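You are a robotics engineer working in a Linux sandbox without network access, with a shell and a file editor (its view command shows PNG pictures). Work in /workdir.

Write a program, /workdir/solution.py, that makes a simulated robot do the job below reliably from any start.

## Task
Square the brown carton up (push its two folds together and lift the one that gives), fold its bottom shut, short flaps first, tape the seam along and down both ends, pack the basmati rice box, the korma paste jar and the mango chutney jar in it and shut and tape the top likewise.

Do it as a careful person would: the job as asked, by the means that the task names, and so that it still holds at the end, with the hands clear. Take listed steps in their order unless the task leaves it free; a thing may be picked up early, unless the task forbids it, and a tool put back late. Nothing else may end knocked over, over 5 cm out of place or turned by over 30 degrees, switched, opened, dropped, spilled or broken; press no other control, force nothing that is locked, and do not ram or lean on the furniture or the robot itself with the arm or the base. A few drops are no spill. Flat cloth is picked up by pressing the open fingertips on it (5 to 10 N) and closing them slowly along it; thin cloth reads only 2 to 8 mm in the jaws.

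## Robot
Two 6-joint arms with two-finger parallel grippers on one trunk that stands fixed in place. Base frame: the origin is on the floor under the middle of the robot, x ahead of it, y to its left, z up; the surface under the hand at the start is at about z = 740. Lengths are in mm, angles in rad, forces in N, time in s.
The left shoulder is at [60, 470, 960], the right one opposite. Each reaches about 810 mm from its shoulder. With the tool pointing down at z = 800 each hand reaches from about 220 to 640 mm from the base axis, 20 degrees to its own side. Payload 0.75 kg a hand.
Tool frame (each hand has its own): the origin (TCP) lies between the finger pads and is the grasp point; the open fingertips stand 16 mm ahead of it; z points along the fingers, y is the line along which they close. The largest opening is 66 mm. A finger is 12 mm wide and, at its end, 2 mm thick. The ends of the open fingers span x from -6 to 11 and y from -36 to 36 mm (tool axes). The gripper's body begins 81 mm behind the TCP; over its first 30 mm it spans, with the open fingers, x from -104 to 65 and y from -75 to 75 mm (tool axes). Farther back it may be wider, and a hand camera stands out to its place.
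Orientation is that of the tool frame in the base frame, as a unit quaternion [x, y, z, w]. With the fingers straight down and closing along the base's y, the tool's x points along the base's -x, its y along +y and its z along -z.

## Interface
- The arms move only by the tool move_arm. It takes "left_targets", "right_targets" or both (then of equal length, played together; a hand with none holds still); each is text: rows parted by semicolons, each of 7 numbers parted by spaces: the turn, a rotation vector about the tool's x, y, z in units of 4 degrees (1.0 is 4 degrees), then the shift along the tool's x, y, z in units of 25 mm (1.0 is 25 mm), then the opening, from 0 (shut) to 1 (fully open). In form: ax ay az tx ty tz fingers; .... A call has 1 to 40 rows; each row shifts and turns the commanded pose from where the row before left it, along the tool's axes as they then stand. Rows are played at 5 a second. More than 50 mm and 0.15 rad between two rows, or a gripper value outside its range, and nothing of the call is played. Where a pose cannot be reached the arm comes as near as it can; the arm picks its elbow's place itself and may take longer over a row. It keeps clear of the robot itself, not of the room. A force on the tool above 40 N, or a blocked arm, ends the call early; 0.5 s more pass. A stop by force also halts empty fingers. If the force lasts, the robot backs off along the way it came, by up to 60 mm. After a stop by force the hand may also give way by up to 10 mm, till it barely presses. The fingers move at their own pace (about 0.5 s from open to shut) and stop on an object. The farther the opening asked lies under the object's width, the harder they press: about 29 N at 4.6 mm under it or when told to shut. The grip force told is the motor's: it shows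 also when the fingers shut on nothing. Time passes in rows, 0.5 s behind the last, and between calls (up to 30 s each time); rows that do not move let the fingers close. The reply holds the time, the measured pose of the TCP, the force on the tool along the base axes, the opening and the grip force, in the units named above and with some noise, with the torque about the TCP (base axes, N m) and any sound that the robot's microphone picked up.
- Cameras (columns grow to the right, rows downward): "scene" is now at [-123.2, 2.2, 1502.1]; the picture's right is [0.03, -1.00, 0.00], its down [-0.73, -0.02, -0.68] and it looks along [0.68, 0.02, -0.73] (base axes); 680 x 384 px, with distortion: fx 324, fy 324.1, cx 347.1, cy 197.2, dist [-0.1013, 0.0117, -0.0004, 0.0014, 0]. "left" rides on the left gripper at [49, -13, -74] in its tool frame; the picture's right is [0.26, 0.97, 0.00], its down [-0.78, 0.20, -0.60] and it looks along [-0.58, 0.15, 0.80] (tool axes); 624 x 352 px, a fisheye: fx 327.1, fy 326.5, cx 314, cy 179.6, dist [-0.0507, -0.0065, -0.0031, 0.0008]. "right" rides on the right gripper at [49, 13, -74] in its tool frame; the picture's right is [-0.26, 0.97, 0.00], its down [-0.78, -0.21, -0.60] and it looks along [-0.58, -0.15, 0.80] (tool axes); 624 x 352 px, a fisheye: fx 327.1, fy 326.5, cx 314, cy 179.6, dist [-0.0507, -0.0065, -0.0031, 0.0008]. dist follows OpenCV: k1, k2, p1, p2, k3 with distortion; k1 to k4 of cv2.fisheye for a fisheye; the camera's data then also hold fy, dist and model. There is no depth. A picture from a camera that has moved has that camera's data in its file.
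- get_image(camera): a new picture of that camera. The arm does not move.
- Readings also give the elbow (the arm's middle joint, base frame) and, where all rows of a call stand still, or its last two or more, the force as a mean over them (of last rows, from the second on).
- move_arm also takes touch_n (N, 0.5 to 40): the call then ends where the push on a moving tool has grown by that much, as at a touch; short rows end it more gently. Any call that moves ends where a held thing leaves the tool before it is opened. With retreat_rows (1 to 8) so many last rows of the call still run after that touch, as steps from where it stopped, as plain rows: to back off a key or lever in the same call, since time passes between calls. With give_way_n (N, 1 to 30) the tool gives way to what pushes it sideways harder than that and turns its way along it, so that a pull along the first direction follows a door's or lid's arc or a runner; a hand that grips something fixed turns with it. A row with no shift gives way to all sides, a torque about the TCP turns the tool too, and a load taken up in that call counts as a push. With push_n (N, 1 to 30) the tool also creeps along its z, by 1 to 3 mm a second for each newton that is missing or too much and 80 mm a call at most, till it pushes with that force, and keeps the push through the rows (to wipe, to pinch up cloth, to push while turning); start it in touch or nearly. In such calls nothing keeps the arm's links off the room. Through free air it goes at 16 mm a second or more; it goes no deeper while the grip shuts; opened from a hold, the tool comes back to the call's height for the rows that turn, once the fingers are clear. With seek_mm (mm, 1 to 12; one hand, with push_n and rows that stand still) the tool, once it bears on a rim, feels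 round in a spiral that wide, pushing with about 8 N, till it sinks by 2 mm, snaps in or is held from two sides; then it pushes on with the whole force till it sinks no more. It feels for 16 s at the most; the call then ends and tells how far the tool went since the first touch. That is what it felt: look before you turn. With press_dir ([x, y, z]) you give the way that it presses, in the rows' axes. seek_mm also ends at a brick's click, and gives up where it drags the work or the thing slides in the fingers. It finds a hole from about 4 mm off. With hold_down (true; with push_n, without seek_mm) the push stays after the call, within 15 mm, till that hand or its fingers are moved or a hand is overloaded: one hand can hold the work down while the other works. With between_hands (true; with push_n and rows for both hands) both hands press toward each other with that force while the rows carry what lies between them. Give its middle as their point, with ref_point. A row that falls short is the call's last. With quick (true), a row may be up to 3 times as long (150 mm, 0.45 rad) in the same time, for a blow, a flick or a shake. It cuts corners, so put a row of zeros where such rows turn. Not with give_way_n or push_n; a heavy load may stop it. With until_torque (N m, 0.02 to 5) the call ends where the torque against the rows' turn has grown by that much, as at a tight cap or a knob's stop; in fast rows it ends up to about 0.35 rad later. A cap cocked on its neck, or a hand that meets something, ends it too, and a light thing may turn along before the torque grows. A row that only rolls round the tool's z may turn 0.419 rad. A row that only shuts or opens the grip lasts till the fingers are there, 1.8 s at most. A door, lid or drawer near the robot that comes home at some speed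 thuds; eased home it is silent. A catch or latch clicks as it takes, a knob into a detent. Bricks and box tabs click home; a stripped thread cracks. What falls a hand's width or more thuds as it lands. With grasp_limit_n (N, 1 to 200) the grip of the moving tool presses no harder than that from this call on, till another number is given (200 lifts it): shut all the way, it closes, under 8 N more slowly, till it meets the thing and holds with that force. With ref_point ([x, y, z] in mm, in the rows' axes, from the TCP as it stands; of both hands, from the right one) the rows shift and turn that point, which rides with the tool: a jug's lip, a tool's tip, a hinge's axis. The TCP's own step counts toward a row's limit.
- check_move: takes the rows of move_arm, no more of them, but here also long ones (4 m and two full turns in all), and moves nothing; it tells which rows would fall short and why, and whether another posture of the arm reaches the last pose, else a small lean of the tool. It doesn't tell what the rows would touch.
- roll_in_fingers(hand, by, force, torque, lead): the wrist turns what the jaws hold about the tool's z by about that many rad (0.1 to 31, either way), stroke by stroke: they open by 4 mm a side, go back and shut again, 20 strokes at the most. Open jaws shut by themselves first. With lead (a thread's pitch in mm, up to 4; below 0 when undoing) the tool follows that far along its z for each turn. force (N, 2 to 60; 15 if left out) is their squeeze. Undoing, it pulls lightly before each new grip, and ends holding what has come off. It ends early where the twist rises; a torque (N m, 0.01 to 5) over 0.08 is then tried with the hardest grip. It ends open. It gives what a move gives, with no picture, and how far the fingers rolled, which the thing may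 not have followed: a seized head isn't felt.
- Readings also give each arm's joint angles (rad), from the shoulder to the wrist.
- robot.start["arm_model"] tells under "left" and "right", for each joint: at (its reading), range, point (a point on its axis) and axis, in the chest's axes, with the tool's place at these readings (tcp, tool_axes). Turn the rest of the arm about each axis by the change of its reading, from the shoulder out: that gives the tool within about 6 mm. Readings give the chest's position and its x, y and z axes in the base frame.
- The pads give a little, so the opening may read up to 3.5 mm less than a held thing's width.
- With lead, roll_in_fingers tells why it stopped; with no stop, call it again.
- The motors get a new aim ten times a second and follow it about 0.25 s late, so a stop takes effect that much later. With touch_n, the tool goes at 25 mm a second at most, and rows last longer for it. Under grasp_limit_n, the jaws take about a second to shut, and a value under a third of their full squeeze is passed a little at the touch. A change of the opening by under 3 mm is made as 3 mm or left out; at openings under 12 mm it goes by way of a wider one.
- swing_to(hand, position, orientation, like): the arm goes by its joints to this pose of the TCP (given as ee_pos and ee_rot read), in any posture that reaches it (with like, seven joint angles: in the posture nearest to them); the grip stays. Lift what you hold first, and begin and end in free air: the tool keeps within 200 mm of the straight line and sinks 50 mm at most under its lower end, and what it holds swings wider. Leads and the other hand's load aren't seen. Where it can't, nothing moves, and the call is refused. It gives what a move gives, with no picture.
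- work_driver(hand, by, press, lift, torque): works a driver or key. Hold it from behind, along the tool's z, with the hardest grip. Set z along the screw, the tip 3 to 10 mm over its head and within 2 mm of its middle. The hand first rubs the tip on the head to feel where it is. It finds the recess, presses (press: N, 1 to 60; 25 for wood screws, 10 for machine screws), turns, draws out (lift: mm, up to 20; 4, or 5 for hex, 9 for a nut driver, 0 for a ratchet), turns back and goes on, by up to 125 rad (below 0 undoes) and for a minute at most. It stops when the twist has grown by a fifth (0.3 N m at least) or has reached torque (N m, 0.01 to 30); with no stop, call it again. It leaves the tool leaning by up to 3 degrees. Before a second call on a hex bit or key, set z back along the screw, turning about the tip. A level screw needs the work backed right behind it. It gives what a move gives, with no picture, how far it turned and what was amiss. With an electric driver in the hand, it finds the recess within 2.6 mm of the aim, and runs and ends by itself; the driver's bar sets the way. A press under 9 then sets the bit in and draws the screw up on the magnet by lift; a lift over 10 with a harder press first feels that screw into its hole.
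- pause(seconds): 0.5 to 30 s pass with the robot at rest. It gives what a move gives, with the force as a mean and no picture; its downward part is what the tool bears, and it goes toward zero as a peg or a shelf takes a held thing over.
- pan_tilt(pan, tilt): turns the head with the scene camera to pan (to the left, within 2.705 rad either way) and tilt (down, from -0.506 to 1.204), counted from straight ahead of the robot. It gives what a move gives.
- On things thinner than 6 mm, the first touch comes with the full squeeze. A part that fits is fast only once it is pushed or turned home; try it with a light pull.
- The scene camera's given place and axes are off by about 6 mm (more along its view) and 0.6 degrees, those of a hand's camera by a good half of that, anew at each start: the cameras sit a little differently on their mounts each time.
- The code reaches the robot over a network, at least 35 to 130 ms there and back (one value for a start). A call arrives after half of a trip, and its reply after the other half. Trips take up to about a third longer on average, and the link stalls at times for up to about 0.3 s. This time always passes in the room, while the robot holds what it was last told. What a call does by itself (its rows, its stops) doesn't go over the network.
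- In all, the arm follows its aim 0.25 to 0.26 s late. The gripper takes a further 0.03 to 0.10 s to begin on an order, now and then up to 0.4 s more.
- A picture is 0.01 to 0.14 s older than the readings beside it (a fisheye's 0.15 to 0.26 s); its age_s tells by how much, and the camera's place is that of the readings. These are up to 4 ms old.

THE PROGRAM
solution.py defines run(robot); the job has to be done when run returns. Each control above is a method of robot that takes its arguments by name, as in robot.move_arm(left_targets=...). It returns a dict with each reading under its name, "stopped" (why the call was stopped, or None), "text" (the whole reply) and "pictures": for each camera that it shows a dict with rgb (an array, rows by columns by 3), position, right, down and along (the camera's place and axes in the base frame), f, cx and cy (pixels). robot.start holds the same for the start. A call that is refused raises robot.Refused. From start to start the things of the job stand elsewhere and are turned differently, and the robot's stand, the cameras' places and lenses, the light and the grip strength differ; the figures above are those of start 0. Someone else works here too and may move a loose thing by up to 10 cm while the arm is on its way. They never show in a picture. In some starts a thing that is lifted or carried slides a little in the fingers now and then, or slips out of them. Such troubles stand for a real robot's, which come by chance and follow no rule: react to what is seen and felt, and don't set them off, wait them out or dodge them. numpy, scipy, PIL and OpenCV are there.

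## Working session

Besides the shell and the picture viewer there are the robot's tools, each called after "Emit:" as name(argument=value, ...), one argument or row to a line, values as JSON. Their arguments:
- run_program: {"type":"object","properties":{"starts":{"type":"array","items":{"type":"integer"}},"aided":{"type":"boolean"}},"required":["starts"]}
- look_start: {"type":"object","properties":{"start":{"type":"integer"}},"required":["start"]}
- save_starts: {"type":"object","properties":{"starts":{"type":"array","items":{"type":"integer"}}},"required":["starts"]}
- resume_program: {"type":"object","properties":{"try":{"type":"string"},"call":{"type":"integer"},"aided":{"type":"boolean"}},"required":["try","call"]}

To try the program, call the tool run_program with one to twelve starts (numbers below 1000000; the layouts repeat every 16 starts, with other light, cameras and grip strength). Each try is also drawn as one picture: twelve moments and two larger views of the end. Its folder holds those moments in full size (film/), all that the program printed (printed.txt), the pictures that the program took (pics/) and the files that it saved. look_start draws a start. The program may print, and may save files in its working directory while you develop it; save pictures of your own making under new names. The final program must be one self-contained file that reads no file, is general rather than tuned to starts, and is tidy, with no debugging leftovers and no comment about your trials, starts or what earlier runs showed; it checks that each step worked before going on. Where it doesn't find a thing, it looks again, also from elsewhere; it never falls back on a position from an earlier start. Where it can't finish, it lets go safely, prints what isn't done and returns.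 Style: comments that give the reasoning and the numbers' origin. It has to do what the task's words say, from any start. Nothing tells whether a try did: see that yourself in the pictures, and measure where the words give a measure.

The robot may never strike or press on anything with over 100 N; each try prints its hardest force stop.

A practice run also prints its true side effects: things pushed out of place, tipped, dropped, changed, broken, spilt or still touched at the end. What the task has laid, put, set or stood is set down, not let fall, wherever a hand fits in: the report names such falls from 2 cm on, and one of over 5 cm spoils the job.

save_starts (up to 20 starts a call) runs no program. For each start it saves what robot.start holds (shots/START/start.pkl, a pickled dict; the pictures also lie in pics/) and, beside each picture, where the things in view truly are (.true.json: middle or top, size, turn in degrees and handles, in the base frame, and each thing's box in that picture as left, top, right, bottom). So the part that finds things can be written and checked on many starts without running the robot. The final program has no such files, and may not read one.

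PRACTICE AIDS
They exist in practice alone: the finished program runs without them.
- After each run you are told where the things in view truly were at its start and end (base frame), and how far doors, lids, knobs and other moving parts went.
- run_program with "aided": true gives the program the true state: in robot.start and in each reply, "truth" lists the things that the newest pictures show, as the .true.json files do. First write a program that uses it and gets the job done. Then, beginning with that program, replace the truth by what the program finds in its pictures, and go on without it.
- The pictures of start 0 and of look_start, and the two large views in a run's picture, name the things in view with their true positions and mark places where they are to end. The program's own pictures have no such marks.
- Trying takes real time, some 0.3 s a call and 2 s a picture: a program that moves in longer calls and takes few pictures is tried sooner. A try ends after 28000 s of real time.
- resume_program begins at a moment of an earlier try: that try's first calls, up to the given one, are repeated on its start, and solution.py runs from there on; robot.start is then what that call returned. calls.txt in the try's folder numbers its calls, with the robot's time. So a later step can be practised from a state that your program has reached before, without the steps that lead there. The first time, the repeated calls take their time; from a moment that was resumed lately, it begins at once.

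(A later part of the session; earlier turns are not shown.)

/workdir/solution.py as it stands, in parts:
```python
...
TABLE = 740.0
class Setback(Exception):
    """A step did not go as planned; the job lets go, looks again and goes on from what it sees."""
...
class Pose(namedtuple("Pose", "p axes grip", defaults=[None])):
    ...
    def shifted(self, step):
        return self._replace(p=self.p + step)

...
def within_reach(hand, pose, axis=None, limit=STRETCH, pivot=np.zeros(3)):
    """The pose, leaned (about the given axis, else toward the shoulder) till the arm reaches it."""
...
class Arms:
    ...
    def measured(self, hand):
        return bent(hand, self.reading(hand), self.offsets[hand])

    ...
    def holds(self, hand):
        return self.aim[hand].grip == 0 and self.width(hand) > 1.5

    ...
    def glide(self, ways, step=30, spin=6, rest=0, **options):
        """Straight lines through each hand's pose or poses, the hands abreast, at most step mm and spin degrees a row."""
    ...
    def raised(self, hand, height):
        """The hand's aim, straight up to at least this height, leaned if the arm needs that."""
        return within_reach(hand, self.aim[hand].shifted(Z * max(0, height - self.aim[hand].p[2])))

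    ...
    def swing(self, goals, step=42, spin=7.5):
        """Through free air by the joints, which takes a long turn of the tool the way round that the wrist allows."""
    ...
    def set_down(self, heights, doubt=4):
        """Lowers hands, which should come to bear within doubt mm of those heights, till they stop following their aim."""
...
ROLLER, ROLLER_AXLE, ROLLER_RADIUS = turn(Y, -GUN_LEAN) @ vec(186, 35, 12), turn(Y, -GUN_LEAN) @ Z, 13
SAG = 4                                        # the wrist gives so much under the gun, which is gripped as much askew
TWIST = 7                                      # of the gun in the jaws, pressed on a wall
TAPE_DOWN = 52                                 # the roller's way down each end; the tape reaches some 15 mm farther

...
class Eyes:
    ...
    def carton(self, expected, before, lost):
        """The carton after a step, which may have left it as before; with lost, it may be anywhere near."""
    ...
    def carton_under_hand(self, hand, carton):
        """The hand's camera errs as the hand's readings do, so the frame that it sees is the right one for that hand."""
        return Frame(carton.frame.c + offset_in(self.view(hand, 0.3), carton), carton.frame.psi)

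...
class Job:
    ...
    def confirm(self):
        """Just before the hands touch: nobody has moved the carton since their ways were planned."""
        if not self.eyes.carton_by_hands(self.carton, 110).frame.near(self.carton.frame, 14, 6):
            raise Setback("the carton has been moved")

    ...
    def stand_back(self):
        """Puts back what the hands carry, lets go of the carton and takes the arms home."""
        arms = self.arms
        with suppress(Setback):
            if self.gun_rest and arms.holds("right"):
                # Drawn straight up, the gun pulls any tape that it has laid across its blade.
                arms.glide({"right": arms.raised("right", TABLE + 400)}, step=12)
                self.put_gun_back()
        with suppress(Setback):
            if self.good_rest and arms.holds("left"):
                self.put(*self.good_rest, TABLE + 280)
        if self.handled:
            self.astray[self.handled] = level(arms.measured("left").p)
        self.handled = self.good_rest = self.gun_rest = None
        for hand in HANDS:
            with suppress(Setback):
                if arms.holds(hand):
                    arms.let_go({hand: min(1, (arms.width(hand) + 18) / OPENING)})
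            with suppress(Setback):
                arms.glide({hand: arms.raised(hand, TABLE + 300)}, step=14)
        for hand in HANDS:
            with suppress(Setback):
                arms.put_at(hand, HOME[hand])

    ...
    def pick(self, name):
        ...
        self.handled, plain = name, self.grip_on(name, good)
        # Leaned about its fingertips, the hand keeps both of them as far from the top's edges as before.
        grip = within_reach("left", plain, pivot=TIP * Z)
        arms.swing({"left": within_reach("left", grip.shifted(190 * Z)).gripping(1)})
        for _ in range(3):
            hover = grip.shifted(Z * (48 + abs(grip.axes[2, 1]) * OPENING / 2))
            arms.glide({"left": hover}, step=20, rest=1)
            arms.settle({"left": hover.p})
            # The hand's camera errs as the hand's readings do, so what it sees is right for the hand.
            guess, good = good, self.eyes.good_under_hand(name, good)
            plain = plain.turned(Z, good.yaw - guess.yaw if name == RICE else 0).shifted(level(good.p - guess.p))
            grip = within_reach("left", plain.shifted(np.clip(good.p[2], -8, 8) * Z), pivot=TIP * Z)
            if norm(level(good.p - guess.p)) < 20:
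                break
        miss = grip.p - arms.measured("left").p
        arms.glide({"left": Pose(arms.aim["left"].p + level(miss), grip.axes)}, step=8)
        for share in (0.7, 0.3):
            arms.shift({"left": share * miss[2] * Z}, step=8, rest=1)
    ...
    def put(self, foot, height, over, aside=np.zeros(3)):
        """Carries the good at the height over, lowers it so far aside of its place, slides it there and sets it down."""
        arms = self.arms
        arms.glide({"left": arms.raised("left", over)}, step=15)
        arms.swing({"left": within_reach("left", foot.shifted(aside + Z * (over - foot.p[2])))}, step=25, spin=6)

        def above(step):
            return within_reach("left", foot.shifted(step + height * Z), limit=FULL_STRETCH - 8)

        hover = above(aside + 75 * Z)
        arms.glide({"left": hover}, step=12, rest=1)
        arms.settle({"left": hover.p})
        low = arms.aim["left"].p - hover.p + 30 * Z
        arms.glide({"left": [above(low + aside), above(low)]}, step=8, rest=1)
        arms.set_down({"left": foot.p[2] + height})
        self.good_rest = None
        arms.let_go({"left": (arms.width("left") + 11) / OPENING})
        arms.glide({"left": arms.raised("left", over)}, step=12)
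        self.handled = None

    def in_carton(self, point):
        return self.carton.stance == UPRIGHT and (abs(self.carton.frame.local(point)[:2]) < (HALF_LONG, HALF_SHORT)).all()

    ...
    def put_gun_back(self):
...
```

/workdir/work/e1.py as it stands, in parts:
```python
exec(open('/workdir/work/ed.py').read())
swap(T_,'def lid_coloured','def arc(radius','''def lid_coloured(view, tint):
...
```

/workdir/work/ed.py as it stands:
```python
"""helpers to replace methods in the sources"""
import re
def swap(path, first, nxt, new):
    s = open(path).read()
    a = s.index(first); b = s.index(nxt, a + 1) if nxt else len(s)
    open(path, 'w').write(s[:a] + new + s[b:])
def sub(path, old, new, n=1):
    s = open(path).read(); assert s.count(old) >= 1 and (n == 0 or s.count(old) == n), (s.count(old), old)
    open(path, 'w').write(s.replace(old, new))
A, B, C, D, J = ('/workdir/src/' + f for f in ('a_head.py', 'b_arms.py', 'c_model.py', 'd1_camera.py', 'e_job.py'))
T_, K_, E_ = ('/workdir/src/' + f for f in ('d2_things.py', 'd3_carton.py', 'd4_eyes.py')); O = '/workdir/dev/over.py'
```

```bash
cd /workdir && sed -n '/--- tap/,$p' src/e_job.py; cat bld
```

```text
    # --- tape ----------------------------------------------------------------------------------

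    def take_gun(self, gun):
        arms = self.arms

        def grip_on(gun):
            return Pose(gun.at(HANDLE_U, -50, TABLE + 28), turn(Z, gun.psi + 180) @ DOWN @ turn(Y, GUN_LEAN + SAG), 0.9)

        arms.swing({"right": grip_on(gun).shifted(200 * Z)})
        arms.glide({"right": grip_on(gun).shifted(60 * Z)}, step=20, rest=1)
        home = self.gun_home = self.gun_home or gun
        back = grip_on(home).p - grip_on(gun).p, turn(Z, home.psi - gun.psi)
        gun = self.eyes.gun_under_hand(gun)
        grip = grip_on(gun)
        self.gun_moved = True
        # One fingertip ends only 13 mm from the roll, so the hand comes down farther back.
        arms.glide({"right": grip.shifted(45 * Z - 16 * gun.w)}, step=8, rest=1)
        arms.settle({"right": grip.p - 16 * gun.w})
        low = arms.aim["right"].shifted(-45 * Z)
        arms.glide({"right": [low, low.shifted(16 * gun.w)]}, step=10, rest=1)
        arms.grip({"right": 0})
        if not 17 < arms.width("right") < 27:
            raise Setback("the tape gun's handle is not in the jaws")
        self.gun_rest = Pose(arms.measured("right").p + back[0], back[1] @ grip.axes)
        self.roller = ROLLER
        arms.shift({"right": 200 * Z}, step=12)

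    def put_gun_back(self):
        arms, rest = self.arms, self.gun_rest
        arms.swing({"right": rest.shifted(200 * Z)}, step=25, spin=6)
        arms.glide({"right": rest.shifted(30 * Z)}, step=12, rest=1)
        arms.settle({"right": rest.p})
        arms.set_down({"right": rest.p[2]})
        arms.grip({"right": 0.8})
        self.gun_rest = None
        arms.shift({"right": 150 * Z}, step=15)
        arms.put_at("right", HOME["right"])

    def tidy_gun(self):
        """The gun shifts in the jaws at work and may slip out of them: it is set right if it lies far off."""
        gun = self.eyes.gun()
        if gun.near(self.gun_home, 32, 18):
            self.gun_moved = False
        else:
            self.take_gun(gun)
            self.put_gun_back()

    def gun_pose(self, frame, u, w, z, tilt):
        """The hand's pose for a place of the roller, the gun's nose tilted from straight down toward the left end."""
        nose = -Z * cos(tilt) + frame.u * sin(tilt)
        axes = tool_axes(frame.w, np.cross(frame.w, nose)) @ turn(Y, GUN_LEAN)
        return self.gun_in_reach(frame, Pose(frame.at(u, w, z) - axes @ self.roller, axes))

    def gun_in_reach(self, frame, pose):
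        return within_reach("right", pose, frame.u, FULL_STRETCH - 4, self.roller)

    def roller_at(self, frame):
        pose = self.arms.measured("right")
        return frame.local(pose.p + pose.axes @ self.roller)

    def roll(self, frame, u=0, w=0, z=0, tilt=0, yaw=0, push=0, step=5, rest=0):
        """Shifts the roller and turns the gun about it; with push, pressing down with so many N all the way."""
        arms, aim = self.arms, self.arms.aim["right"]
        goal = aim.turned(aim.axes @ ROLLER_AXLE, tilt, self.roller).turned(Z, yaw, self.roller)
        goal = self.gun_in_reach(frame, goal.shifted(u * frame.u + w * frame.w + z * Z))
        pressing = dict(push_n=push, press_dir=(-aim.axes[2]).tolist()) if push else {}
        arms.glide({"right": goal}, step=step, spin=3, rest=rest, **pressing)
        if push:
            # The robot has crept by an untold way; the push takes an aim some 8 mm under the hand.
            arms.aim["right"] = arms.aim["right"].shifted(Z * (arms.measured("right").p[2] - 8 - goal.p[2]))

    def roller_on_end(self, frame, end, push):
        """Pressed on an end wall (1: left, -1: right), the gun swings in the jaws.

        Gives the roller's true w and z, and how much farther the hand must aim to press with push N. The
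        hand's lag behind its aim, less 4 mm for friction, is a surer gauge of that than the force's reading.
        """
        hand, aim = self.arms.measured("right").p, self.arms.aim["right"].p
        lag = end * frame.u @ (hand - aim) - 4
        u, w, z = self.roller_at(frame)
        lever = vec(u, w, z) - frame.local(hand)
        swung = np.clip(HALF_LONG + CARD + ROLLER_RADIUS - end * u, 0, max(0, 0.75 * lag))
        return w, z - end * swung * lever[0] / lever[2], frame.u @ overreach("right", hand, push * frame.u) - lag

    def press_on_end(self, frame, end, push):
        gap = end * self.roller_at(frame)[0] - HALF_LONG - CARD - ROLLER_RADIUS
        for more in (gap, 3, 3):
            missing = self.roller_on_end(frame, end, push)[2]
            if missing > 2:
                self.roll(frame, u=-end * (missing + more), step=4)

    def roll_on_end(self, frame, end, push, height):
        """Rolls on to that height; tells whether tape was heard coming off the roll."""
        w, z, missing = self.roller_on_end(frame, end, push)
        if end * (z - height) <= 3:
            return False
        self.roll(frame, u=-end * min(4, missing), w=-0.3 * w, z=height - z, step=4)
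        return self.arms.heard("rip")

    def tape_up_right_end(self, frame, top):
        """The gun lays tape only while its nose is less than 70 degrees from square to the card.

        As it swings in the jaws, it also twists and would bear on its side plate, so it is turned the other way.
        Tape that has stuck is heard ripping off the roll; till then, the roller begins again and presses harder.
        """
        arms = self.arms
        arms.swing({"right": self.gun_pose(frame, -175, -60, top + 20, 25)}, step=25, spin=6)
        for push in (7, 9, 11):
            arms.glide({"right": self.gun_pose(frame, -175, 0, top - 5, 25)}, step=12, rest=1)
            self.roller = self.eyes.roller(self.roller, 20)
            self.roll(frame, *(vec(-145, 2, top - TAPE_DOWN + 16) - self.roller_at(frame)), tilt=13, yaw=-TWIST, step=8, rest=1)
            self.press_on_end(frame, -1, push)
            if any([self.roll_on_end(frame, -1, push, top - depth) for depth in (28, 16)]):
                break
        else:
            raise Setback("the tape does not stick to the right end")
        # Eased off first, or the arm would spring so far over the edge that the tape leaves a gap.
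        for u, z, yaw in ((-102, 4, 0), (-95, 22, TWIST)):
            aim, (_, w, height) = arms.aim["right"], self.roller_at(frame)
            self.roll(frame, u - frame.local(aim.p + aim.axes @ self.roller)[0], -0.5 * max(0, w), top + z - height,
                      tilt=-14, yaw=yaw)
        # Tape spans the seam only if laid within 12 mm of it, and pressing down shifts the roller by 5 mm.
        self.roller = self.eyes.roller(self.roller, 4)
        miss = -4 - self.roller_at(frame)[1]
        if abs(miss) > 5:
            self.roll(frame, w=miss, rest=1)
        self.roll(frame, z=-8, push=4, step=3, rest=6)

    def tape_along_top(self, frame, top, *stops):
        for stop in stops:
            u, w, _ = self.roller_at(frame)
            self.roll(frame, u=stop - u, w=np.clip(0.7 * (2 - w), -12, 12), push=3.5, step=6)
            if self.roller_at(frame)[2] < top:
                raise Setback("the roller sinks between the flaps")

    def tape_down_left_end(self, frame, top):
        """The gun is tilted in the air, so far that its blade clears the wall. Drawn off upward, it cuts the tape."""
        arms = self.arms
        self.roll(frame, z=25, rest=1)
        self.roll(frame, u=12, tilt=-39)
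        self.roll(frame, u=12, tilt=-39, rest=1)
        for u, step in ((144, 8), (138, 5)):
            self.roll(frame, *(vec(u, 4, top - 6) - self.roller_at(frame)), step=step, rest=1)
        # At 7 N the carton, now held off its middle, would turn away.
        self.press_on_end(frame, 1, 5)
        for depth in (40, TAPE_DOWN, TAPE_DOWN):
            self.roll_on_end(frame, 1, 5, top - depth)
        self.roll(frame, u=15 + frame.u @ (arms.measured("right").p - arms.aim["right"].p), z=10, rest=1)
        arms.glide({"right": [arms.aim["right"].turned(frame.w, 12 * k).shifted(36 * k * Z - 2 * k * k * frame.w)
                              for k in range(1, 5)]}, spin=3, rest=1)
        arms.put_at("right", arms.measured("right"))
        arms.glide({"right": [self.gun_pose(frame, 170, 0, top + 70, -10), self.gun_pose(frame, 60, -150, top + 80, 0)]},
                   step=18)

    def hold_seam(self, top):
        """The open left fingers press one long flap down each, and draw them together.

        The flaps' edges stand 37 mm apart and the fingertips only 68, so the hand's own camera centers them.
        """
        arms = self.arms

        def over(frame):
            return fingers_at("left", frame.at(72, 0, top + 75), frame.u, 30, 0, grip=1)

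        arms.come({"left": over(self.carton.frame)}, top + 100)
        self.confirm()
        arms.settle({"left": over(self.eyes.carton_under_hand("left", self.carton)).p})
        arms.shift({"left": -82 * Z}, step=8, rest=1)
        arms.grip({"left": 44 / OPENING})
        if arms.width("left") > 50:
            raise Setback("a flap stands between the left fingers")

    def tape(self):
        """One strip, from the right end to the left one, while the left hand holds the flaps and the carton down."""
        self.slide_home()
        arms, gun, top = self.arms, self.eyes.gun(), HINGE[self.carton.stance] + 2
        self.hold_seam(top)
        self.expect(flaps=SHUT[self.carton.stance])
        frame = self.eyes.carton_by_hands(self.expected).frame
        self.take_gun(gun)
        self.tape_up_right_end(frame, top)
        self.tape_along_top(frame, top, -45, 15)
        # The tape now holds the flaps, and the left hand moves out of the roller's way.
        arms.shift({"left": 45 * Z}, step=12)
        beside = fingers_at("left", frame.at(45, 52, top + 35), frame.w, 45, 0, grip=1)
        arms.glide({"left": beside}, step=12, spin=5, rest=1)
        arms.settle({"left": beside.p})
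        arms.shift({"left": -47 * Z}, step=8, rest=1)
        frame = self.eyes.carton_by_hands(self.expected).frame
        self.roller = self.eyes.roller(self.roller, 4)
        self.tape_along_top(frame, top, 60, 104)
        self.tape_down_left_end(frame, top)
        arms.leave(["left"], top + 100)
        self.put_gun_back()

    def note_tape(self):
        self.carton = self.expected = self.carton._replace(flaps=SHUT[self.carton.stance])
        self.taped.append(self.carton.stance)

    def taping_step(self):
        """The strip is good if it covers the seam and runs 36 mm, a third of the wall, or more down both ends."""
        seam, *ends = self.eyes.tape_on(self.carton)
        return self.note_tape if seam > 0.95 and min(ends) >= 36 else self.tape

    # --- turning over --------------------------------------------------------------------------

    def take_by_the_ends(self, w, z):
        """Squeezes the end walls between two fingertips, 17 mm of overreach giving about 10 N.

        Gives a function that moves the fingertips through stages of frame, w, z and gap from the walls.
        """
        arms, frame = self.arms, self.carton.frame

        def poses(frame, w, z, gap=-17):
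            return both(lambda h, s: fingers_at(h, frame.at(s * (HALF_LONG + CARD + gap), w, z),
                                                frame.u if s > 0 else -unit(frame.u + 0.5 * frame.w),
                                                35, -90 if s > 0 else 180))

        hover = poses(frame, w, z, 22)
        arms.come(hover, HINGE[self.carton.stance] + 100)
        arms.settle({h: pose.p for h, pose in hover.items()}, weights=(1, 1, 1), within=7)
        self.confirm()
        offset = {h: arms.aim[h].p - hover[h].p for h in HANDS}

        def through(*stages, **options):
            ways = [poses(*stage) for stage in stages]
            arms.glide({h: [way[h].shifted(offset[h]) for way in ways] for h in HANDS}, **options)

        through((frame, w, z), step=5, rest=2)
        return through

    def slide_home(self, mm=14, degrees=4):
        """Slides the carton back to its place when the work has pushed it so far off."""
        for _ in range(3):
            frame = self.carton.frame
            if frame.near(WORK, mm, degrees):
                return
            z = HINGE[self.carton.stance] - 22
            through = self.take_by_the_ends(0, z)
            self.expect(frame=WORK)
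            through((WORK, 4, z), step=6, spin=2, rest=1)
            through((WORK, 4, z, 25), step=7)
            self.arms.leave(HANDS, HINGE[self.carton.stance] + 100)
            self.look()

    def tip_over(self):
        frame, w, z = self.carton.frame, -60, TABLE + 113
        through = self.take_by_the_ends(w, z)
        self.expect(stance=ON_SIDE, frame=Frame(WORK.at(0, 35, 0), WORK.psi))
        through(*[(frame, w + dw, z + dz) for dw, dz in ((2, 15), (7, 30), (20, 50), (45, 72), (75, 85))], step=5, rest=2)
        through((WORK, 10, TABLE + 105 - w), (WORK, 10, TABLE + 78 - w), step=7, spin=2, rest=1)
        through((WORK, 10, TABLE + 80 - w, 25), step=8)
        self.arms.leave(HANDS, TABLE + 230)

    def set_upright(self):
        arms, frame = self.arms, self.carton.frame

        def pose(frame, w, z, pitch):
            p, axes, _ = pinching(frame, frame.at(0, w, z), pitch, -22)
            return within_reach("right", Pose(p, axes @ turn(Z, 180)), axes[:, 1])

        before = pose(frame, -HALF_WALL - 105, 912, 40).gripping(1)
        arms.swing({"right": pose(frame, -HALF_WALL - 110, 1000, 45).gripping(1)})
        arms.glide({"right": before}, step=20, rest=1)
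        arms.settle({"right": before.p}, weights=(1, 1, 1))
        self.confirm()
        self.expect(stance=UPRIGHT, frame=WORK)
        arms.shift({"right": 48 * frame.w - 12 * Z}, step=10, rest=1)
        arms.grip({"right": 0})
        if arms.width("right") < 1.5:
            raise Setback("the top flap is not in the jaws")
        arms.glide({"right": [pose(frame, -HALF_WALL - 50, 950, 58), pose(frame, -HALF_WALL - 15, 1005, 80),
                              pose(WORK, -36, 1015, 88)]}, step=10, spin=4, rest=2)
        arms.glide({"right": [pose(WORK, w, z, pitch) for w, z, pitch in
                              ((-26, 980, 88), (23, 960, 86), (60, 930, 82), (77, 903, 77))]}, step=8, rest=1)
        arms.let_go({"right": 0.6})
        arms.leave(["right"], TABLE + 220)


def run(robot):
    job = Job(robot)
    try:
        job.work()
    except (GiveUp, Setback) as reason:
        job.stand_back()
        print(f"Stopped: {reason}. Not done: {', '.join(job.to_do())}.")
#!/usr/bin/env python3
# bld [stop=step] [patience=N] [last=N] [loud=step:level,...] [from=run@call] [x=extra.py] [final]
import sys,glob,os,py_compile
a=dict(x.split('=',1) if '=' in x else (x,1) for x in sys.argv[1:])
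src=''.join(open(f).read() for f in sorted(glob.glob('/workdir/src/*.py')))
if 'final' not in a:
    res=None
    if 'from' in a:
        res=[(os.path.basename(sorted(glob.glob(f'/workdir/runs/{r}*'))[0]),int(c)) for r,c in (x.split('@') for x in a['from'].split(','))]
    loud={k:int(v) for k,v in (x.split(':') for x in a.get('loud','').split(',') if x)}
    src+=f"\nRESUME={res!r}; STOP={a.get('stop')!r}; PATIENCE={int(a.get('patience',3))}; LAST={int(a.get('last',99))}; LOUD={loud!r}\n"+open('/workdir/dev/over.py').read()
    if 'x' in a: src+=open(a['x']).read()
open('/workdir/solution.py','w').write(src); py_compile.compile('/workdir/solution.py',doraise=True)
```

```bash
cd /workdir && sed -n '190,$p' src/d2_things.py; cat src/d3_carton.py
```

```text
def gun_in(view):
    """The tape gun as it lies: a red hub in an orange roll, and a red handle. Gives a score of up to 1, too."""
    tint = tints(view)
    red, orange = coloured(tint, RED), coloured(tint, ORANGE)
    top = TABLE + 55

    def roll(places, middle=(0, 0)):
        return (shows(view, red, arc(32, top, middle=middle), places) + shows(view, orange, arc(46, top, middle=middle), places)) / 2

    _, hub = climb(roll, lattice((480, -400, 0, 0), (300, 400, 0, 0), (40, 50, 0, 0)), (6, 6, 0, 0), 2)
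    along = np.linspace(*HANDLE_W, 12)[1:-1]

    def whole(places):
        return (roll(places, ROLL) + shows(view, red, patch(HANDLE_U + vec(-6, 6), along, HANDLE_TOP - 8), places)
                - shows(view, red, patch(HANDLE_U + vec(-24, 24), along, HANDLE_TOP - 16), places)) / 2

    turns = [(*Frame(hub, psi).at(-ROLL[0], -ROLL[1], 0)[:2], psi, 0) for psi in range(-180, 180, 3)]
    fit, (x, y, psi, _) = climb(whole, np.array(turns), (3, 3, 2, 0), 2)
    return fit, Frame((x, y), psi)


def handle_in(view, gun):
    """The gun's frame from the outline of its red handle, seen from close above. Gives a score of up to 1, too."""
    red = blurred(coloured(tints(view), RED), 1.5)
    front = HANDLE_W[1]
    inner, outer = (np.vstack([patch(HANDLE_U + vec(-1, 1) * (HANDLE_HALF + more), np.linspace(front - 80, front - 6, 12), HANDLE_TOP - 3),
                               patch(HANDLE_U + np.linspace(-6, 6, 12), front + more, HANDLE_TOP - 3)]) for more in (-1.5, 1.5))
    fit, (x, y, psi, _) = climb(lambda places: shows(view, red, inner, places) - shows(view, red, outer, places),
                                lattice((*gun.c[:2], gun.psi, 0), (44, 44, 16, 0), (22, 22, 8, 0)), (2, 2, 2, 6))
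    return fit, Frame((x, y), psi)


def roller_in(view, axes, roller, along):
    """The held gun's roller: a small black end beside the foot of a band of tape. Gives a score of about 1, too.

    Between the flat pads the gun can slide along itself, by so many mm at most, and swing along the roller's axle.
    """
    tape = coloured(tints(view), ORANGE)
    dark = np.minimum(cv2.morphologyEx(np.log(view.rgb[..., 0] + 20), cv2.MORPH_BLACKHAT, np.ones((9, 9))), 1.2)
    band = np.linspace(-18, 18, 5)
    parts = ((dark, np.vstack([arc(7, 27, count=8), arc(3, 27, count=4)])), (-0.5 * dark, arc(12, 41, count=8)),
             (0.3 * tape, patch(0, (-6, 2, 8), band)), (-0.3 * tape, patch(0, (18, 22), band)))

    def score(shifts):
        return sum(view.sample(image, roller + points @ axes.T + (shifts @ axes.T[1:])[:, None]).mean(-1)
                   for image, points in parts) - ((shifts / (5 * along, 70)) ** 2).sum(1)

    fit, best = climb(score, lattice((0, 0), (along, 40), (along // 2, 20)), (2, 2), 2)
    return fit, roller + best @ axes.T[1:]


def room_in(view, name, goods):
    """A function that tells how far points on the table are from anything but bare pine and the good of that name."""
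    step, (x0, y0) = 3, (120, -60)
    x, y = np.mgrid[x0:760:step, y0:640:step]
    table = np.dstack([x, y, np.full(x.shape, TABLE)])
    tint = view.sample(tints(view), table)
    bright = view.sample(np.log(blurred(view.rgb[..., 1], 0.6) + 10), table)
    # Wooden things have the table's colour, but unlike its grain, their edges also run away from the robot.
    edgy = abs(cv2.Sobel(blurred(bright, 1), cv2.CV_32F, 1, 0, scale=1 / 8))
    # Where the light is too much for the camera, pine looks pale, too.
    pale = (tint.sum(-1) < -0.3) & (view.sample(view.rgb[..., 0], table) < 245)
    taken = (tint.sum(-1) > 0.33) | pale | (edgy > 0.055) | (bright < np.median(bright) - 1)
    # The red candles stand in a holder of pine, which reaches some 25 mm beyond them.
    taken |= ndimage.binary_dilation(coloured(tint, RED) > 0.5, iterations=8)
    own = np.vstack([arc(JAR_RADIUS + 9, z) + middle for middle in discs(name, *goods[name]) for z in (TABLE, GOOD_TOP)])
    hidden = cv2.convexHull(np.int32((view.onto(own, TABLE * Z, Z)[:, 1::-1] - (y0, x0)) / step))
    taken = ndimage.binary_opening(cv2.fillConvexPoly(np.uint8(taken), hidden, 0), np.ones((2, 2)))
    # In the shade, the rice box's white side has the table's colour.
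    for other in set(goods) - {name}:
        for middle in discs(other, *goods[other]):
            taken |= np.hypot(x - middle[0], y - middle[1]) < JAR_RADIUS + 2
    # Knots in the wood are smaller than 400 square mm.
    labels, _ = ndimage.label(taken, np.ones((3, 3)))
    room = step * ndimage.distance_transform_edt(~taken | (np.bincount(labels.ravel())[labels] * step ** 2 < 400))
    return lambda points: read_off(room, (points[:, 1::-1] - (y0, x0)) / step)


def panels(carton):
    """Corners of the four walls and the eight flaps, in the carton's frame as (u, w, z). Each starts with its hinge."""
    to_back, to_top, height = {LYING: (Z, Y, CARD + HALF_SHORT * sin(carton.shear)),
                               BOTTOM_UP: (Y, -Z, FLAP + HALF_WALL), ON_SIDE: (-Z, -Y, HALF_SHORT + CARD),
                               UPRIGHT: (-Y, Z, HALF_WALL + CARD / 2)}[carton.stance]
    across = to_back * sin(carton.shear) - X * cos(carton.shear)
    to_left = X * sin(carton.shear) + to_back * cos(carton.shear)
    middle = (TABLE + height) * Z - (carton.stance == LYING) * HALF_SHORT * cos(carton.shear) * X
    sides = [(s * HALF_LONG * X, s * to_left, HALF_SHORT * across, HALF_WALL - SHORT_DROP) for s in (1, -1)]
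    sides += [(s * HALF_SHORT * across, s * to_back, HALF_LONG * X, HALF_WALL) for s in (-1, 1)]

    def panel(start, half, length):
        return [start - half, start + half, start + half + length, start - half + length]

    walls = [panel(middle + at + CARD * out - HALF_WALL * to_top, half + CARD * unit(half) * sin(carton.shear),
                   2 * HALF_WALL * to_top) for at, out, half, _ in sides]
    flaps = [panel(middle + at + CARD * (1 - abs(sin(angle)) / 2) * out + end * hinge * to_top, half,
                   FLAP * (end * to_top * cos(angle) - out * sin(angle)))
             for (at, out, half, hinge), end, angle in zip(sides * 2, [-1] * 4 + [1] * 4, carton.flaps)]
    return np.array(walls + flaps)


def outline(carton, eye, step=12):
    """Points on the carton's edges that the eye sees, in its frame, with their tangents and weights."""
    quads = panels(carton)
    lines = [(wall[i], wall[(i + 1) % 4], 1) for wall in quads[:2] for i in (1, 3)]
    for k, (flap, angle) in enumerate(zip(quads[4:], carton.flaps)):
        # A crease that is hardly bent hardly shows, and tape hides the edges of a shut long flap.
        lines.append((*quads[k % 4].reshape(2, 2, 3)[k // 4], np.clip(abs(angle) / 25, 0.1, 1)))
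        if k % 4 < 2 or angle < 88:
            lines += [(flap[i], flap[(i + 1) % 4], 1) for i in (1, 2, 3)]
    rows = []
    for a, b, weight in lines:
        count = round(norm(b - a) / step)
        t = (np.arange(count)[:, None] + 0.5) / count
        rows.append(np.hstack([a + t * (b - a), np.tile([*unit(b - a), weight], (count, 1))]))
    rows = np.vstack(rows)
    # A point is hidden if its line of sight passes through a panel, which is tested in the panel's own axes.
    own = np.stack([quads[:, 1] - quads[:, 0], quads[:, 3] - quads[:, 0]], 1)
    sizes = np.linalg.norm(own, axis=-1)
    own = own / sizes[..., None]
    own = np.concatenate([own, np.cross(own[:, :1], own[:, 1:])], 1)
    start = np.einsum("kij,nkj->nki", own, rows[:, None, :3] - quads[:, 0])
    sight = carton.frame.local(eye) - rows[:, :3]
    sight = np.einsum("kij,nj->nki", own, sight / np.linalg.norm(sight, axis=1, keepdims=True))
    way = -start[..., 2] / (sight[..., 2] + 1e-9)
    hit = (start + way[..., None] * sight)[..., :2]
    rows = rows[~((way > 4) & (hit > 2).all(-1) & (hit < sizes - 2).all(-1)).any(1)]
    return rows[:, :3], rows[:, 3:6], rows[:, 6]


def match(edges, carton, places, field, step=12):
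    """How well the carton fits the picture at each of some places."""
    points, tangents, weights = outline(carton, edges.view.eye, step)
    # A wide search tries 35000 places, which at one go would take gigabytes.
    return np.concatenate([edges.support(placed(points, some), turned(tangents, some), field) @ weights * step
                           for some in np.array_split(places, 1 + len(places) // 500)])


def around(frame, mm, degrees, counts):
    return lattice((*frame.c[:2], frame.psi, 0), (mm, mm, degrees, 0), (counts[0], *counts, 0))


def refined(edges, carton, shears):
    """The best fit near a rough one, by ever finer grids; gives its score, too."""
    for mm, field in ((10, edges.coarse), (5, edges.fine), (2.5, edges.fine), (1.2, edges.fine)):
        options = []
        for shear in {np.clip(carton.shear + mm * k, *shears) for k in (-0.4, -0.2, 0, 0.2, 0.4)}:
            places = around(carton.frame, mm, 0.35 * mm, (2, 2))
            scores = match(edges, carton._replace(shear=shear), places, field)
            options.append((scores.max(), shear, places[scores.argmax()]))
        score, shear, (x, y, psi, _) = max(options, key=lambda option: option[0])
        carton = carton._replace(frame=Frame((x, y), psi), shear=shear)
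    return score, carton


def fit_flaps(edges, carton, ranges):
    """Turns each flap within its range to where the picture fits best; a flap that doesn't show stays as expected."""
    place = around(carton.frame, 0, 0, (0, 0))
    for k, (least, most) in reversed(ranges.items()):
        angles = np.arange(least, most + 1, 4)
        options = [carton._replace(flaps=(*carton.flaps[:k], angle, *carton.flaps[k + 1:])) for angle in angles]
        scores = [match(edges, option, place, edges.fine, 8)[0] for option in options]
        carton = options[np.argmax(scores - np.minimum(abs(angles - carton.flaps[k]) / 2, 20))]
    return carton


def search(edges, guess, mm, degrees, shears):
    """The best fit within so many mm and degrees of the guess, its shear within a range; gives its score, too."""
    places = around(guess.frame, mm, degrees, (int(np.ceil(mm / 9)), int(np.ceil(degrees / 4))))
    found = []
    for shear in np.linspace(*shears, 1 + int(np.ptp(shears) / 5)):
        scores = match(edges, guess._replace(shear=shear), places, edges.coarse, 20)
        found += [(scores[i], shear, places[i]) for i in np.argsort(-scores)[:20]]
    starts = []
    for _, shear, (x, y, psi, _) in sorted(found, key=lambda option: -option[0]):
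        frame = Frame((x, y), psi)
        if len(starts) < 4 and not any(frame.near(other.frame, 15, 6) and abs(shear - other.shear) < 8 for other in starts):
            starts.append(guess._replace(frame=frame, shear=shear))
    return max((refined(edges, start, shears) for start in starts), key=lambda option: option[0])


def located(edges, guess, mm, degrees):
    """The carton near the guess, or within so many mm and degrees of it if it clearly fits better there."""
    if max(guess.flaps[:2]) > 50:
        shears = 90, 90
    elif guess.shear < 5:
        shears = 2, 2
    else:
        shears = max(2, guess.shear - 20), guess.shear + 20
    score, carton = search(edges, guess, 27, 8, shears)
    if mm:
        _, far = search(edges, guess, mm, degrees, shears if degrees > 30 else (carton.shear,) * 2)
        far_score, far = refined(edges, far, shears)
        if far_score > 1.1 * score + 15:
            return far_score, far
    return score, carton


def offset_in(view, carton):
    """How far from its known place a hand's camera sees the carton."""
    edges, known = Edges(view), (*carton.frame.c[:2], carton.frame.psi, 0)
    _, place = climb(lambda places: match(edges, carton, places, edges.coarse, 6),
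                     lattice(known, (28, 28, 0, 12), (7, 7, 0, 2)), (3, 3, 2, 4), 2)
    return (place - known)[[0, 1, 3]]


def tape_down(view, carton, end):
    """How far the tape runs down an end wall (1: left, -1: right), as a strip more vivid than the card beside it."""
    w, depth = np.meshgrid(np.arange(-60, 61, 2), np.arange(14, 70, 2))
    wall = carton.frame.at(end * (HALF_LONG + CARD), w[..., None], HINGE[carton.stance] - depth[..., None])
    vivid = view.sample(tints(view), wall).sum(-1)
    taped = (vivid > np.percentile(vivid, 30, axis=1, keepdims=True) + 0.13).sum(1) >= 15
    return 12 + 2 * int(np.cumprod(taped).sum()) if taped[0] else 0


def tape_along(view, carton):
    """The share of the seam that has tape on both its sides."""
    u, w = np.meshgrid(np.linspace(-100, 100, 41), (-4, 4), indexing="ij")
    seam = carton.frame.at(u[..., None], w[..., None], HINGE[carton.stance] + 2)
    return (view.sample(coloured(tints(view), ORANGE), seam).min(-1) > 0.4).mean()
```

```bash
cd /workdir && wc dev/over.py && cut -c1-220 dev/over.py; cat st
```

```text
  157  1441 10980 dev/over.py

# ---------------- development overlay ----------------
import os, pickle, sys, traceback, time
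np.set_printoptions(precision=1, suppress=True, linewidth=220)
TRUTH = {}; FRESH = set(); N = [0]
def _short(n): return n.replace('brown carton ', '')
_call = Arms.call
def call(self, control, **k):
    N[0] += 1
    try: r = _call(self, control, **k)
    except Setback:
        N[0] -= 1; raise
    if control in ('get_image', 'move_arm') and r.get('truth'): FRESH.clear()
    for t in r.get('truth', []):
        TRUTH[_short(t['name'])] = t
        if control in ('get_image', 'move_arm'): FRESH.add(_short(t['name']))
    for l in r['text'].split('\n'):
        if not l.startswith(('time', 'left_', 'right_', 'chest', 'head pan', 'taken', 'stops so far', 'left joints allow', 'right joints allow', 'heard: rip')) or 'snap' in l or 'thud' in l: print(f'    >>[{N[0]}]', l[:2
    if control == 'get_image':
        c = k['camera']; os.makedirs('p', exist_ok=True); p = r['pictures'][c]
        pickle.dump((p, r.get('truth'), {a: v for a, v in self.reply.items() if a not in ('pictures', 'truth')}, dict(NOTE)), open(f'p/{N[0]:03d}{c[0]}.pkl', 'wb'))
    elif VERBOSE[0] and control in ('move_arm', 'swing_to'):
        hs = [h for h in HANDS if h + '_targets' in k or k.get('hand') == h]
        print(f'  [{N[0]}]', *[f'{h[0]} {self.measured(h).p.round().astype(int)} e{(self.measured(h).p - self.aim[h].p).round().astype(int)} F{self.force(h).round().astype(int)} w{self.width(h)} |' for h in hs], (gun_bri
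        if VERBOSE[0] > 1:
            if VERBOSE[0] == 2 and 'tape' in LOUD and not (JOB[0].gun_rest and self.measured('right').p[1] > -300): return r
            NOTE.clear(); NOTE['what'] = 'film'; self.call('get_image', camera='scene')
            if JOB[0].gun_rest: print('        ', gun_brief(self, r))
            for c in ('right', 'left')[:VERBOSE[0] - 2]: self.call('get_image', camera=c)
    return r
Arms.call = call
VERBOSE = [0]; NOTE = {}
WALLS = ('left', 'right', 'front', 'back')
def angles(all=False):
    return ' '.join(''.join(w[0] for w in k.split()) + f"={TRUTH[k]['now']:.0f}" for k in sorted(FRESH) if 'now' in TRUTH[k] and 1.5 < abs(TRUTH[k]['now']) and (k == "left wall" or not 88 < TRUTH[k]["now"] < 92) and k no
def gun_brief(a, r):
    j = JOB[0]; f = j.carton.frame; top = vec(0, 0, HINGE.get(j.carton.stance, 0) + 2); m = a.measured('right')
    return f'est {(j.roller_at(f) - top).round().astype(int)}' + (f' true {(f.local(true_roller(TRUTH, m.axes)) - top).round().astype(int)}' if 'red tape gun' in FRESH else '') + ' RIP' * r['text'].replace('grip', '').co
def brief():
    try: c = true_carton(TRUTH, FRESH, JOB[0].carton)
    except Exception: c = None
    return (f"({c.frame.c[0]:.0f},{c.frame.c[1]:.0f}) {wrap(c.frame.psi):.0f} t{NOTE['tilt']:.0f} " if c else '') + angles()
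def true_carton(T, fresh, guess=None):
    sh = next((f(T[k]['now']) for k, f in (('left wall', lambda a: a), ('right wall', lambda a: a), ('back wall', lambda a: 180 - a)) if k in fresh and 'now' in T[k]), T['left wall']['now'] if 'left wall' in T else guess
    d = vec(-sin(sh), -cos(sh), 0)
    mid = {'front': -76.75 * d, 'back': 76.75 * d, 'left': 111.75 * Y, 'right': -111.75 * Y}
    if sh < 60:
        o = -75 * d; n = vec(-cos(sh), sin(sh), 0); e = 3.5 * X
        mid = {'front': o, 'back': -o - e, 'left': 110 * Y - e, 'right': -110 * Y}
    A, B = [], []
    for s in WALLS:
        k = 'brown carton' if s == 'front' else s + ' wall'
        if k in fresh: A.append(mid[s]); B.append(T[k]['centre'])
        for end, z in (('bottom', -1), ('top', 1)):
            k = f'{s} {end} flap'
            if k in fresh: A.append(mid[s] + z * Z * (51 if s in ('front', 'back') else 47)); B.append(T[k]['pivot'])
    if 'brown carton' in fresh and 'inside' in fresh:
        C = vec(*T['brown carton']['centre']); y = heading(T['brown carton']['yaw']); y = y * np.sign(y @ (guess.frame.u if guess else Y))
        A += [mid['front'] + vec(-76.5, 0, -45), mid['front'] + 100 * Y]; B += [T['inside']['top'], C + 100 * y]
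    if len(A) < 3: return None
    A, B = np.array(A), np.array(B, float); R = Rotation.align_vectors(B - B.mean(0), A - A.mean(0))[0].as_matrix(); c = B.mean(0) - R @ A.mean(0)
    st = max(((LYING, -R[2, 0]), (ON_SIDE, R[2, 0]), (UPRIGHT, R[2, 2]), (BOTTOM_UP, -R[2, 2]), ('end', abs(R[2, 1]))), key=lambda x: x[1])
    if st[0] == LYING: c = c + R @ mid['front']
    flaps = tuple(T[k]['now'] if k in T else (guess.flaps[i] if guess else 0) for i, k in enumerate(f'{s} {e} flap' for e in ('bottom', 'top') for s in WALLS))
    out = Carton(st[0], Frame(c, bearing(R[:, 1]) - 90), sh, flaps); NOTE['tilt'] = np.degrees(np.arccos(min(1, st[1]))); NOTE['z'] = c[2]
    return out
def tell(c): return f'{c.stance} {c.frame.c[:2]} psi {wrap(c.frame.psi):.1f} sh {c.shear:.0f} flaps {np.round(c.flaps).astype(int)}'
TNAME = {RICE: 'basmati rice box', KORMA: 'korma paste jar', MANGO: 'mango chutney jar'}
def true_gun(T):
    g = T['red tape gun']; return Frame(g['centre'], g['yaw'])
def true_roller(T, axes):
    g = T['red tape gun']; C = vec(*g['centre']); e = unit(C - g['handles'][0]); up = -(axes @ turn(Y, -GUN_LEAN))[:, 2]
    gz = unit(up - e * (e @ up)); gx = turn(gz, -10.36) @ e
    return C + 138 * gx - 55 * np.cross(gz, gx)
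def after(cls, name, report, what=None):
    old = getattr(cls, name)
    def new(s, *a, **k):
        NOTE.clear(); NOTE.update(what=what or name, args=plain(a)); t = time.process_time()
        r = old(s, *a, **k)
        try: print(f'   [{N[0]}] {name} {time.process_time() - t:.1f}s:', report(r, *a, **k))
        except Exception as x: print(f'   [{N[0]}] {name}: (no report: {x!r})')
        return r
    new.__name__ = name; setattr(cls, name, new)
def plain(o):
    if type(o).__name__ in ('Pose', 'Carton', 'Good'): return {'_t': type(o).__name__, 'a': plain(tuple(o))}
    if isinstance(o, Frame): return {'_t': 'Frame', 'a': (o.c, o.psi)}
    if type(o) in (list, tuple): return type(o)(map(plain, o))
    if type(o) is dict: return {k: plain(v) for k, v in o.items()}
    return o
def r_carton(c, guess, *a):
    t = true_carton(TRUTH, FRESH, guess) if TRUTH else None
    if t is None: return tell(c)
    pickle.dump((t.stance, t.frame.c, t.frame.psi, t.shear, t.flaps, NOTE['tilt'], NOTE['z']), open(f'p/{N[0]:03d}.true', 'wb'))
    d = t.frame.local(c.frame.c)[:2]; dpsi = wrap(c.frame.psi - t.frame.psi); bad = norm(d) > 12 or abs(dpsi) > 4 or abs(c.shear - t.shear) > 8 or c.stance != t.stance
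    return f"{tell(c)} | err {d} {dpsi:.1f} true {t.stance if t.stance != c.stance else ''} sh {t.shear:.0f} {np.round(t.flaps).astype(int)} tilt {NOTE['tilt']:.0f}" + (' EYE-OFF' if bad else '')
def r_good(n, g):
    t = TRUTH.get(TNAME[n]); return f'{n[0]} {g.p} {g.yaw:.0f}' + (f" err {(g.p - t['centre'])[:2]} {wrap(g.yaw - t['yaw'], 180) if n == RICE else 0:.0f} z {t['centre'][2]:.0f} tilt {t.get('tilt')}" if t else '')
def r_gun(g, *a):
    t = true_gun(TRUTH) if 'red tape gun' in TRUTH else None
    return f'{g.c[:2]} {g.psi:.0f}' + (f' err {(g.c - t.c)[:2]} {wrap(g.psi - t.psi):.0f}' if t else '')
def r_roller(r, guess, *a):
    m = JOB[0].arms.measured('right'); G = turn(Y, GUN_LEAN); f = JOB[0].carton.frame
    return f'{G @ r} guess {G @ guess} at {f.local(m.p + m.axes @ r)}' + (f' true {f.local(true_roller(TRUTH, m.axes))}' if 'red tape gun' in FRESH else '')
after(Eyes, 'calibrate', lambda r, c: ' '.join(map(str, [*JOB[0].arms.offsets.values(), *JOB[0].eyes.mounts.values()])), 'calib')
after(Eyes, 'carton', r_carton); after(Eyes, 'carton_by_hands', r_carton); after(Eyes, 'carton_under_hand', lambda r, h, c: c.frame.local(r.c)[:2])
after(Eyes, 'goods', lambda r, *a: ' | '.join(r_good(n, g) for n, g in r.items()))
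after(Eyes, 'good_under_hand', lambda r, n, g: r_good(n, r), 'good'); after(Eyes, 'room', lambda *a: '')
after(Eyes, 'gun', r_gun); after(Eyes, 'gun_under_hand', r_gun, 'gun hover'); after(Eyes, 'roller', r_roller); after(Eyes, 'tape_on', lambda r, c: r)
_find = Eyes.find
def find(s, what, hand, detect, least, view=None):
    def told(v):
        r = detect(v); print(f'      {what} score {r[0]:.2f}' + (' LOW' if r[0] < least else '')); return r
    return _find(s, what, hand, told, least, view)
Eyes.find = find
import warnings; warnings.simplefilter("ignore")
JOB = []
def save(job):
    os.makedirs('state', exist_ok=True); a = job.arms
    pickle.dump(plain(dict(job={k: v for k, v in vars(job).items() if k not in ('arms', 'eyes')}, aim=a.aim, cal=(a.offsets, job.eyes.mounts), i=STEP[0], T=TRUTH,
                           reply={k: v for k, v in a.reply.items() if k != 'pictures'})), open(f'state/{N[0]}.pkl', 'wb')); STEP[1] = N[0]
STEP = [0, 0]
class Enough(Exception): pass
_to_do, _count, _back = Job.to_do, Job.count, Job.stand_back
def to_do(s): save(s); print(f'-- @{N[0]}'); return _to_do(s)
def count(s, name):
    if name != 'setback':
        STEP[0] += 1
        if name == STOP or STEP[0] > LAST: raise Enough
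        VERBOSE[0] = LOUD.get(name, 1); print(f'== {STEP[0]} {name} @{STEP[1]} t={s.arms.reply["time"]:.0f} real {time.time() - T0:.0f}')
    elif s.tries[name] >= PATIENCE: raise GiveUp('patience')
    return _count(s, name)
def where(): return ' < '.join(f'{f.name}:{f.lineno}' for f in traceback.extract_tb(sys.exc_info()[2])[::-1] if f.name not in ('new', 'call', 'go_on', 'work', 'run', 'find'))
def stand_back(s):
    print(f'!! [{N[0]}] {sys.exc_info()[1]} :: {where()}')
    NOTE.clear(); NOTE['what'] = 'film'; s.arms.call('get_image', camera='scene'); _back(s)
Job.to_do, Job.count, Job.stand_back = to_do, count, stand_back
def revive(o):
    if isinstance(o, dict): return globals()[o['_t']](*map(revive, o['a'])) if '_t' in o else {k: revive(v) for k, v in o.items()}
    if type(o) in (list, tuple): return type(o)(map(revive, o))
    return o
def run(robot):
    old = sys.stdout; sys.stdout = open('log.txt', 'w', buffering=1)
    job = Job(robot); JOB.append(job)
    try:
        if RESUME:
            st, n = min(((revive(pickle.load(open(f'/workdir/runs/{r}/state/{c}.pkl', 'rb'))), c) for r, c in RESUME), key=lambda x: abs(x[0]['reply']['time'] - robot.start.get('time', 0)))
            vars(job).update(st['job']); job.arms.aim = st['aim']; job.arms.offsets, job.eyes.mounts = st['cal']; STEP[0] = st['i']; TRUTH.update(st['T']); N[0] = n; job.arms.reply = st['reply']
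            job.tries = Counter(job.tries); job.tries['setback'] = 0; job.go_on(lost=True)
        else: job.work()
        print('== done @', N[0], f'real {time.time() - T0:.0f}')
    except Enough: print('== enough @', N[0])
    except Exception as x:
        print(f'!! END [{N[0]}] {x!r} :: {where()}')
        try: NOTE['what'] = 'film'; job.arms.call('get_image', camera='scene')
        except Exception: pass
    sys.stdout = old
T0 = time.time()
#!/bin/bash
# st [run] : steps and failures of each start
n=${1:-$(ls /workdir/runs | sort | tail -1 | cut -c1-3)}
for d in $(ls -d /workdir/runs/${n}_* | sort -V); do echo "## $(basename $d) $(grep '^== ' $d/log.txt | awk '{printf "%s ", substr($2,1,1)~/[0-9]/ ? $2 ":" $3 : $2}' | sed 's/fold_//g; s/_bottom//g; s/make_room/room/g; s/tidy_gun/g/g; s/note_tape/ok/g')"; grep "thud\|^!!\|EYE-OFF\|LOW$2" $d/log.txt | sed 's/stopped in //; s/the force on the tool passed its limit at//; s/ (the readings are.*::/ ::/; s/; the commanded pose is now the measured one//; s/play:[0-9]* < glide:[0-9]* < //; s/\(carton[a-z_]*\) .*err \(.*\) true.*EYE-OFF/\1 EYE-OFF \2/' | awk '/LOW/{if(l++>1)next} /EYE-OFF/{if(e++>2)next} 1' | cut -c1-${W:-150}; done
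```

```bash
cd /workdir && python3 - <<'E'
exec(open('/workdir/work/ed.py').read())
sub(J,'''            # The hand's camera errs as the hand's readings do, so what it sees is right for the hand.
''','''            # Hand and camera share whatever error the calibration has left, so it drops out.
''')
sub(E_,'''        """The hand's camera errs as the hand's readings do, so the frame that it sees is the right one for that hand."""
''','''        """The carton's frame as that hand's own camera sees it, which is the right one to aim that hand by."""
''')
sub(C,'''SAG = 4                                        # the wrist gives so much under the gun, which is gripped as much askew
TWIST = 7                                      # of the gun in the jaws, pressed on a wall
''','''SAG = 4                                        # the gun's nose droops by this angle, so it is gripped as much the other way
TWIST = 7                                      # pressed on a wall, the gun twists in the jaws by this angle
''')
sub(J,'''        arms.swing({"left": within_reach("left", foot.shifted(aside + Z * (over - foot.p[2])))}, step=25, spin=6)

''','''        arms.swing({"left": within_reach("left", foot.shifted(aside + Z * (over - foot.p[2])))}, step=25, spin=6)
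        if self.in_carton(foot.p):
            self.confirm()

''')
sub(J,'''        arms.set_down({"left": foot.p[2] + height})
        self.good_rest = None
''','''        arms.set_down({"left": foot.p[2] + height})
        if arms.measured("left").p[2] > foot.p[2] + height + 22:
            raise Setback(f"the {self.handled} bears on something before it is down")
        self.good_rest = None
''')
swap(J,'    def stand_back(','        if self.handled:','''    def put_back(self):
        arms = self.arms
        if self.gun_rest and arms.holds("right"):
            # Drawn straight up, the gun pulls any tape that it has laid across its blade.
            arms.glide({"right": arms.raised("right", TABLE + 400)}, step=12)
            self.put_gun_back()
        if self.good_rest and arms.holds("left"):
            self.put(*self.good_rest, TABLE + 280)

    def stand_back(self):
        """Puts back what the hands carry, at a second try if need be, lets go of the carton and takes the arms home."""
        arms = self.arms
        for _ in range(2):
            with suppress(Setback):
                self.put_back()
''')
sub(J,'''    except (GiveUp, Setback) as reason:
''','''    except Exception as reason:     # whatever it is, the hands must not be left holding anything
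''')
sub(J,'''        self.taped.append(self.carton.stance)
''','''        self.taped.append(self.carton.stance)
        self.tries["tape"] = self.tries["tidy_gun"] = 0
''')
E
./bld final && python3 -m pyflakes solution.py 2>&1 | head; python3 - <<'E'
import re
s=open('/workdir/solution.py').read()
names=set(re.findall(r'def (\w+)',s))|set(re.findall(r'\b[A-Z][A-Z_]{2,}\b',s))
print([n for n in names if len(re.findall(r'\b'+n+r'\b',s))<2]); print(max(map(len,s.split('\n'))), sum(len(l)>125 for l in s.split('\n')), len(s.split('\n')))
E
./bld patience=6
```

```text
python3.13: No module named pyflakes
['INTER_AREA', 'RANSAC', 'INTER_LINEAR']
139 8 2161
```

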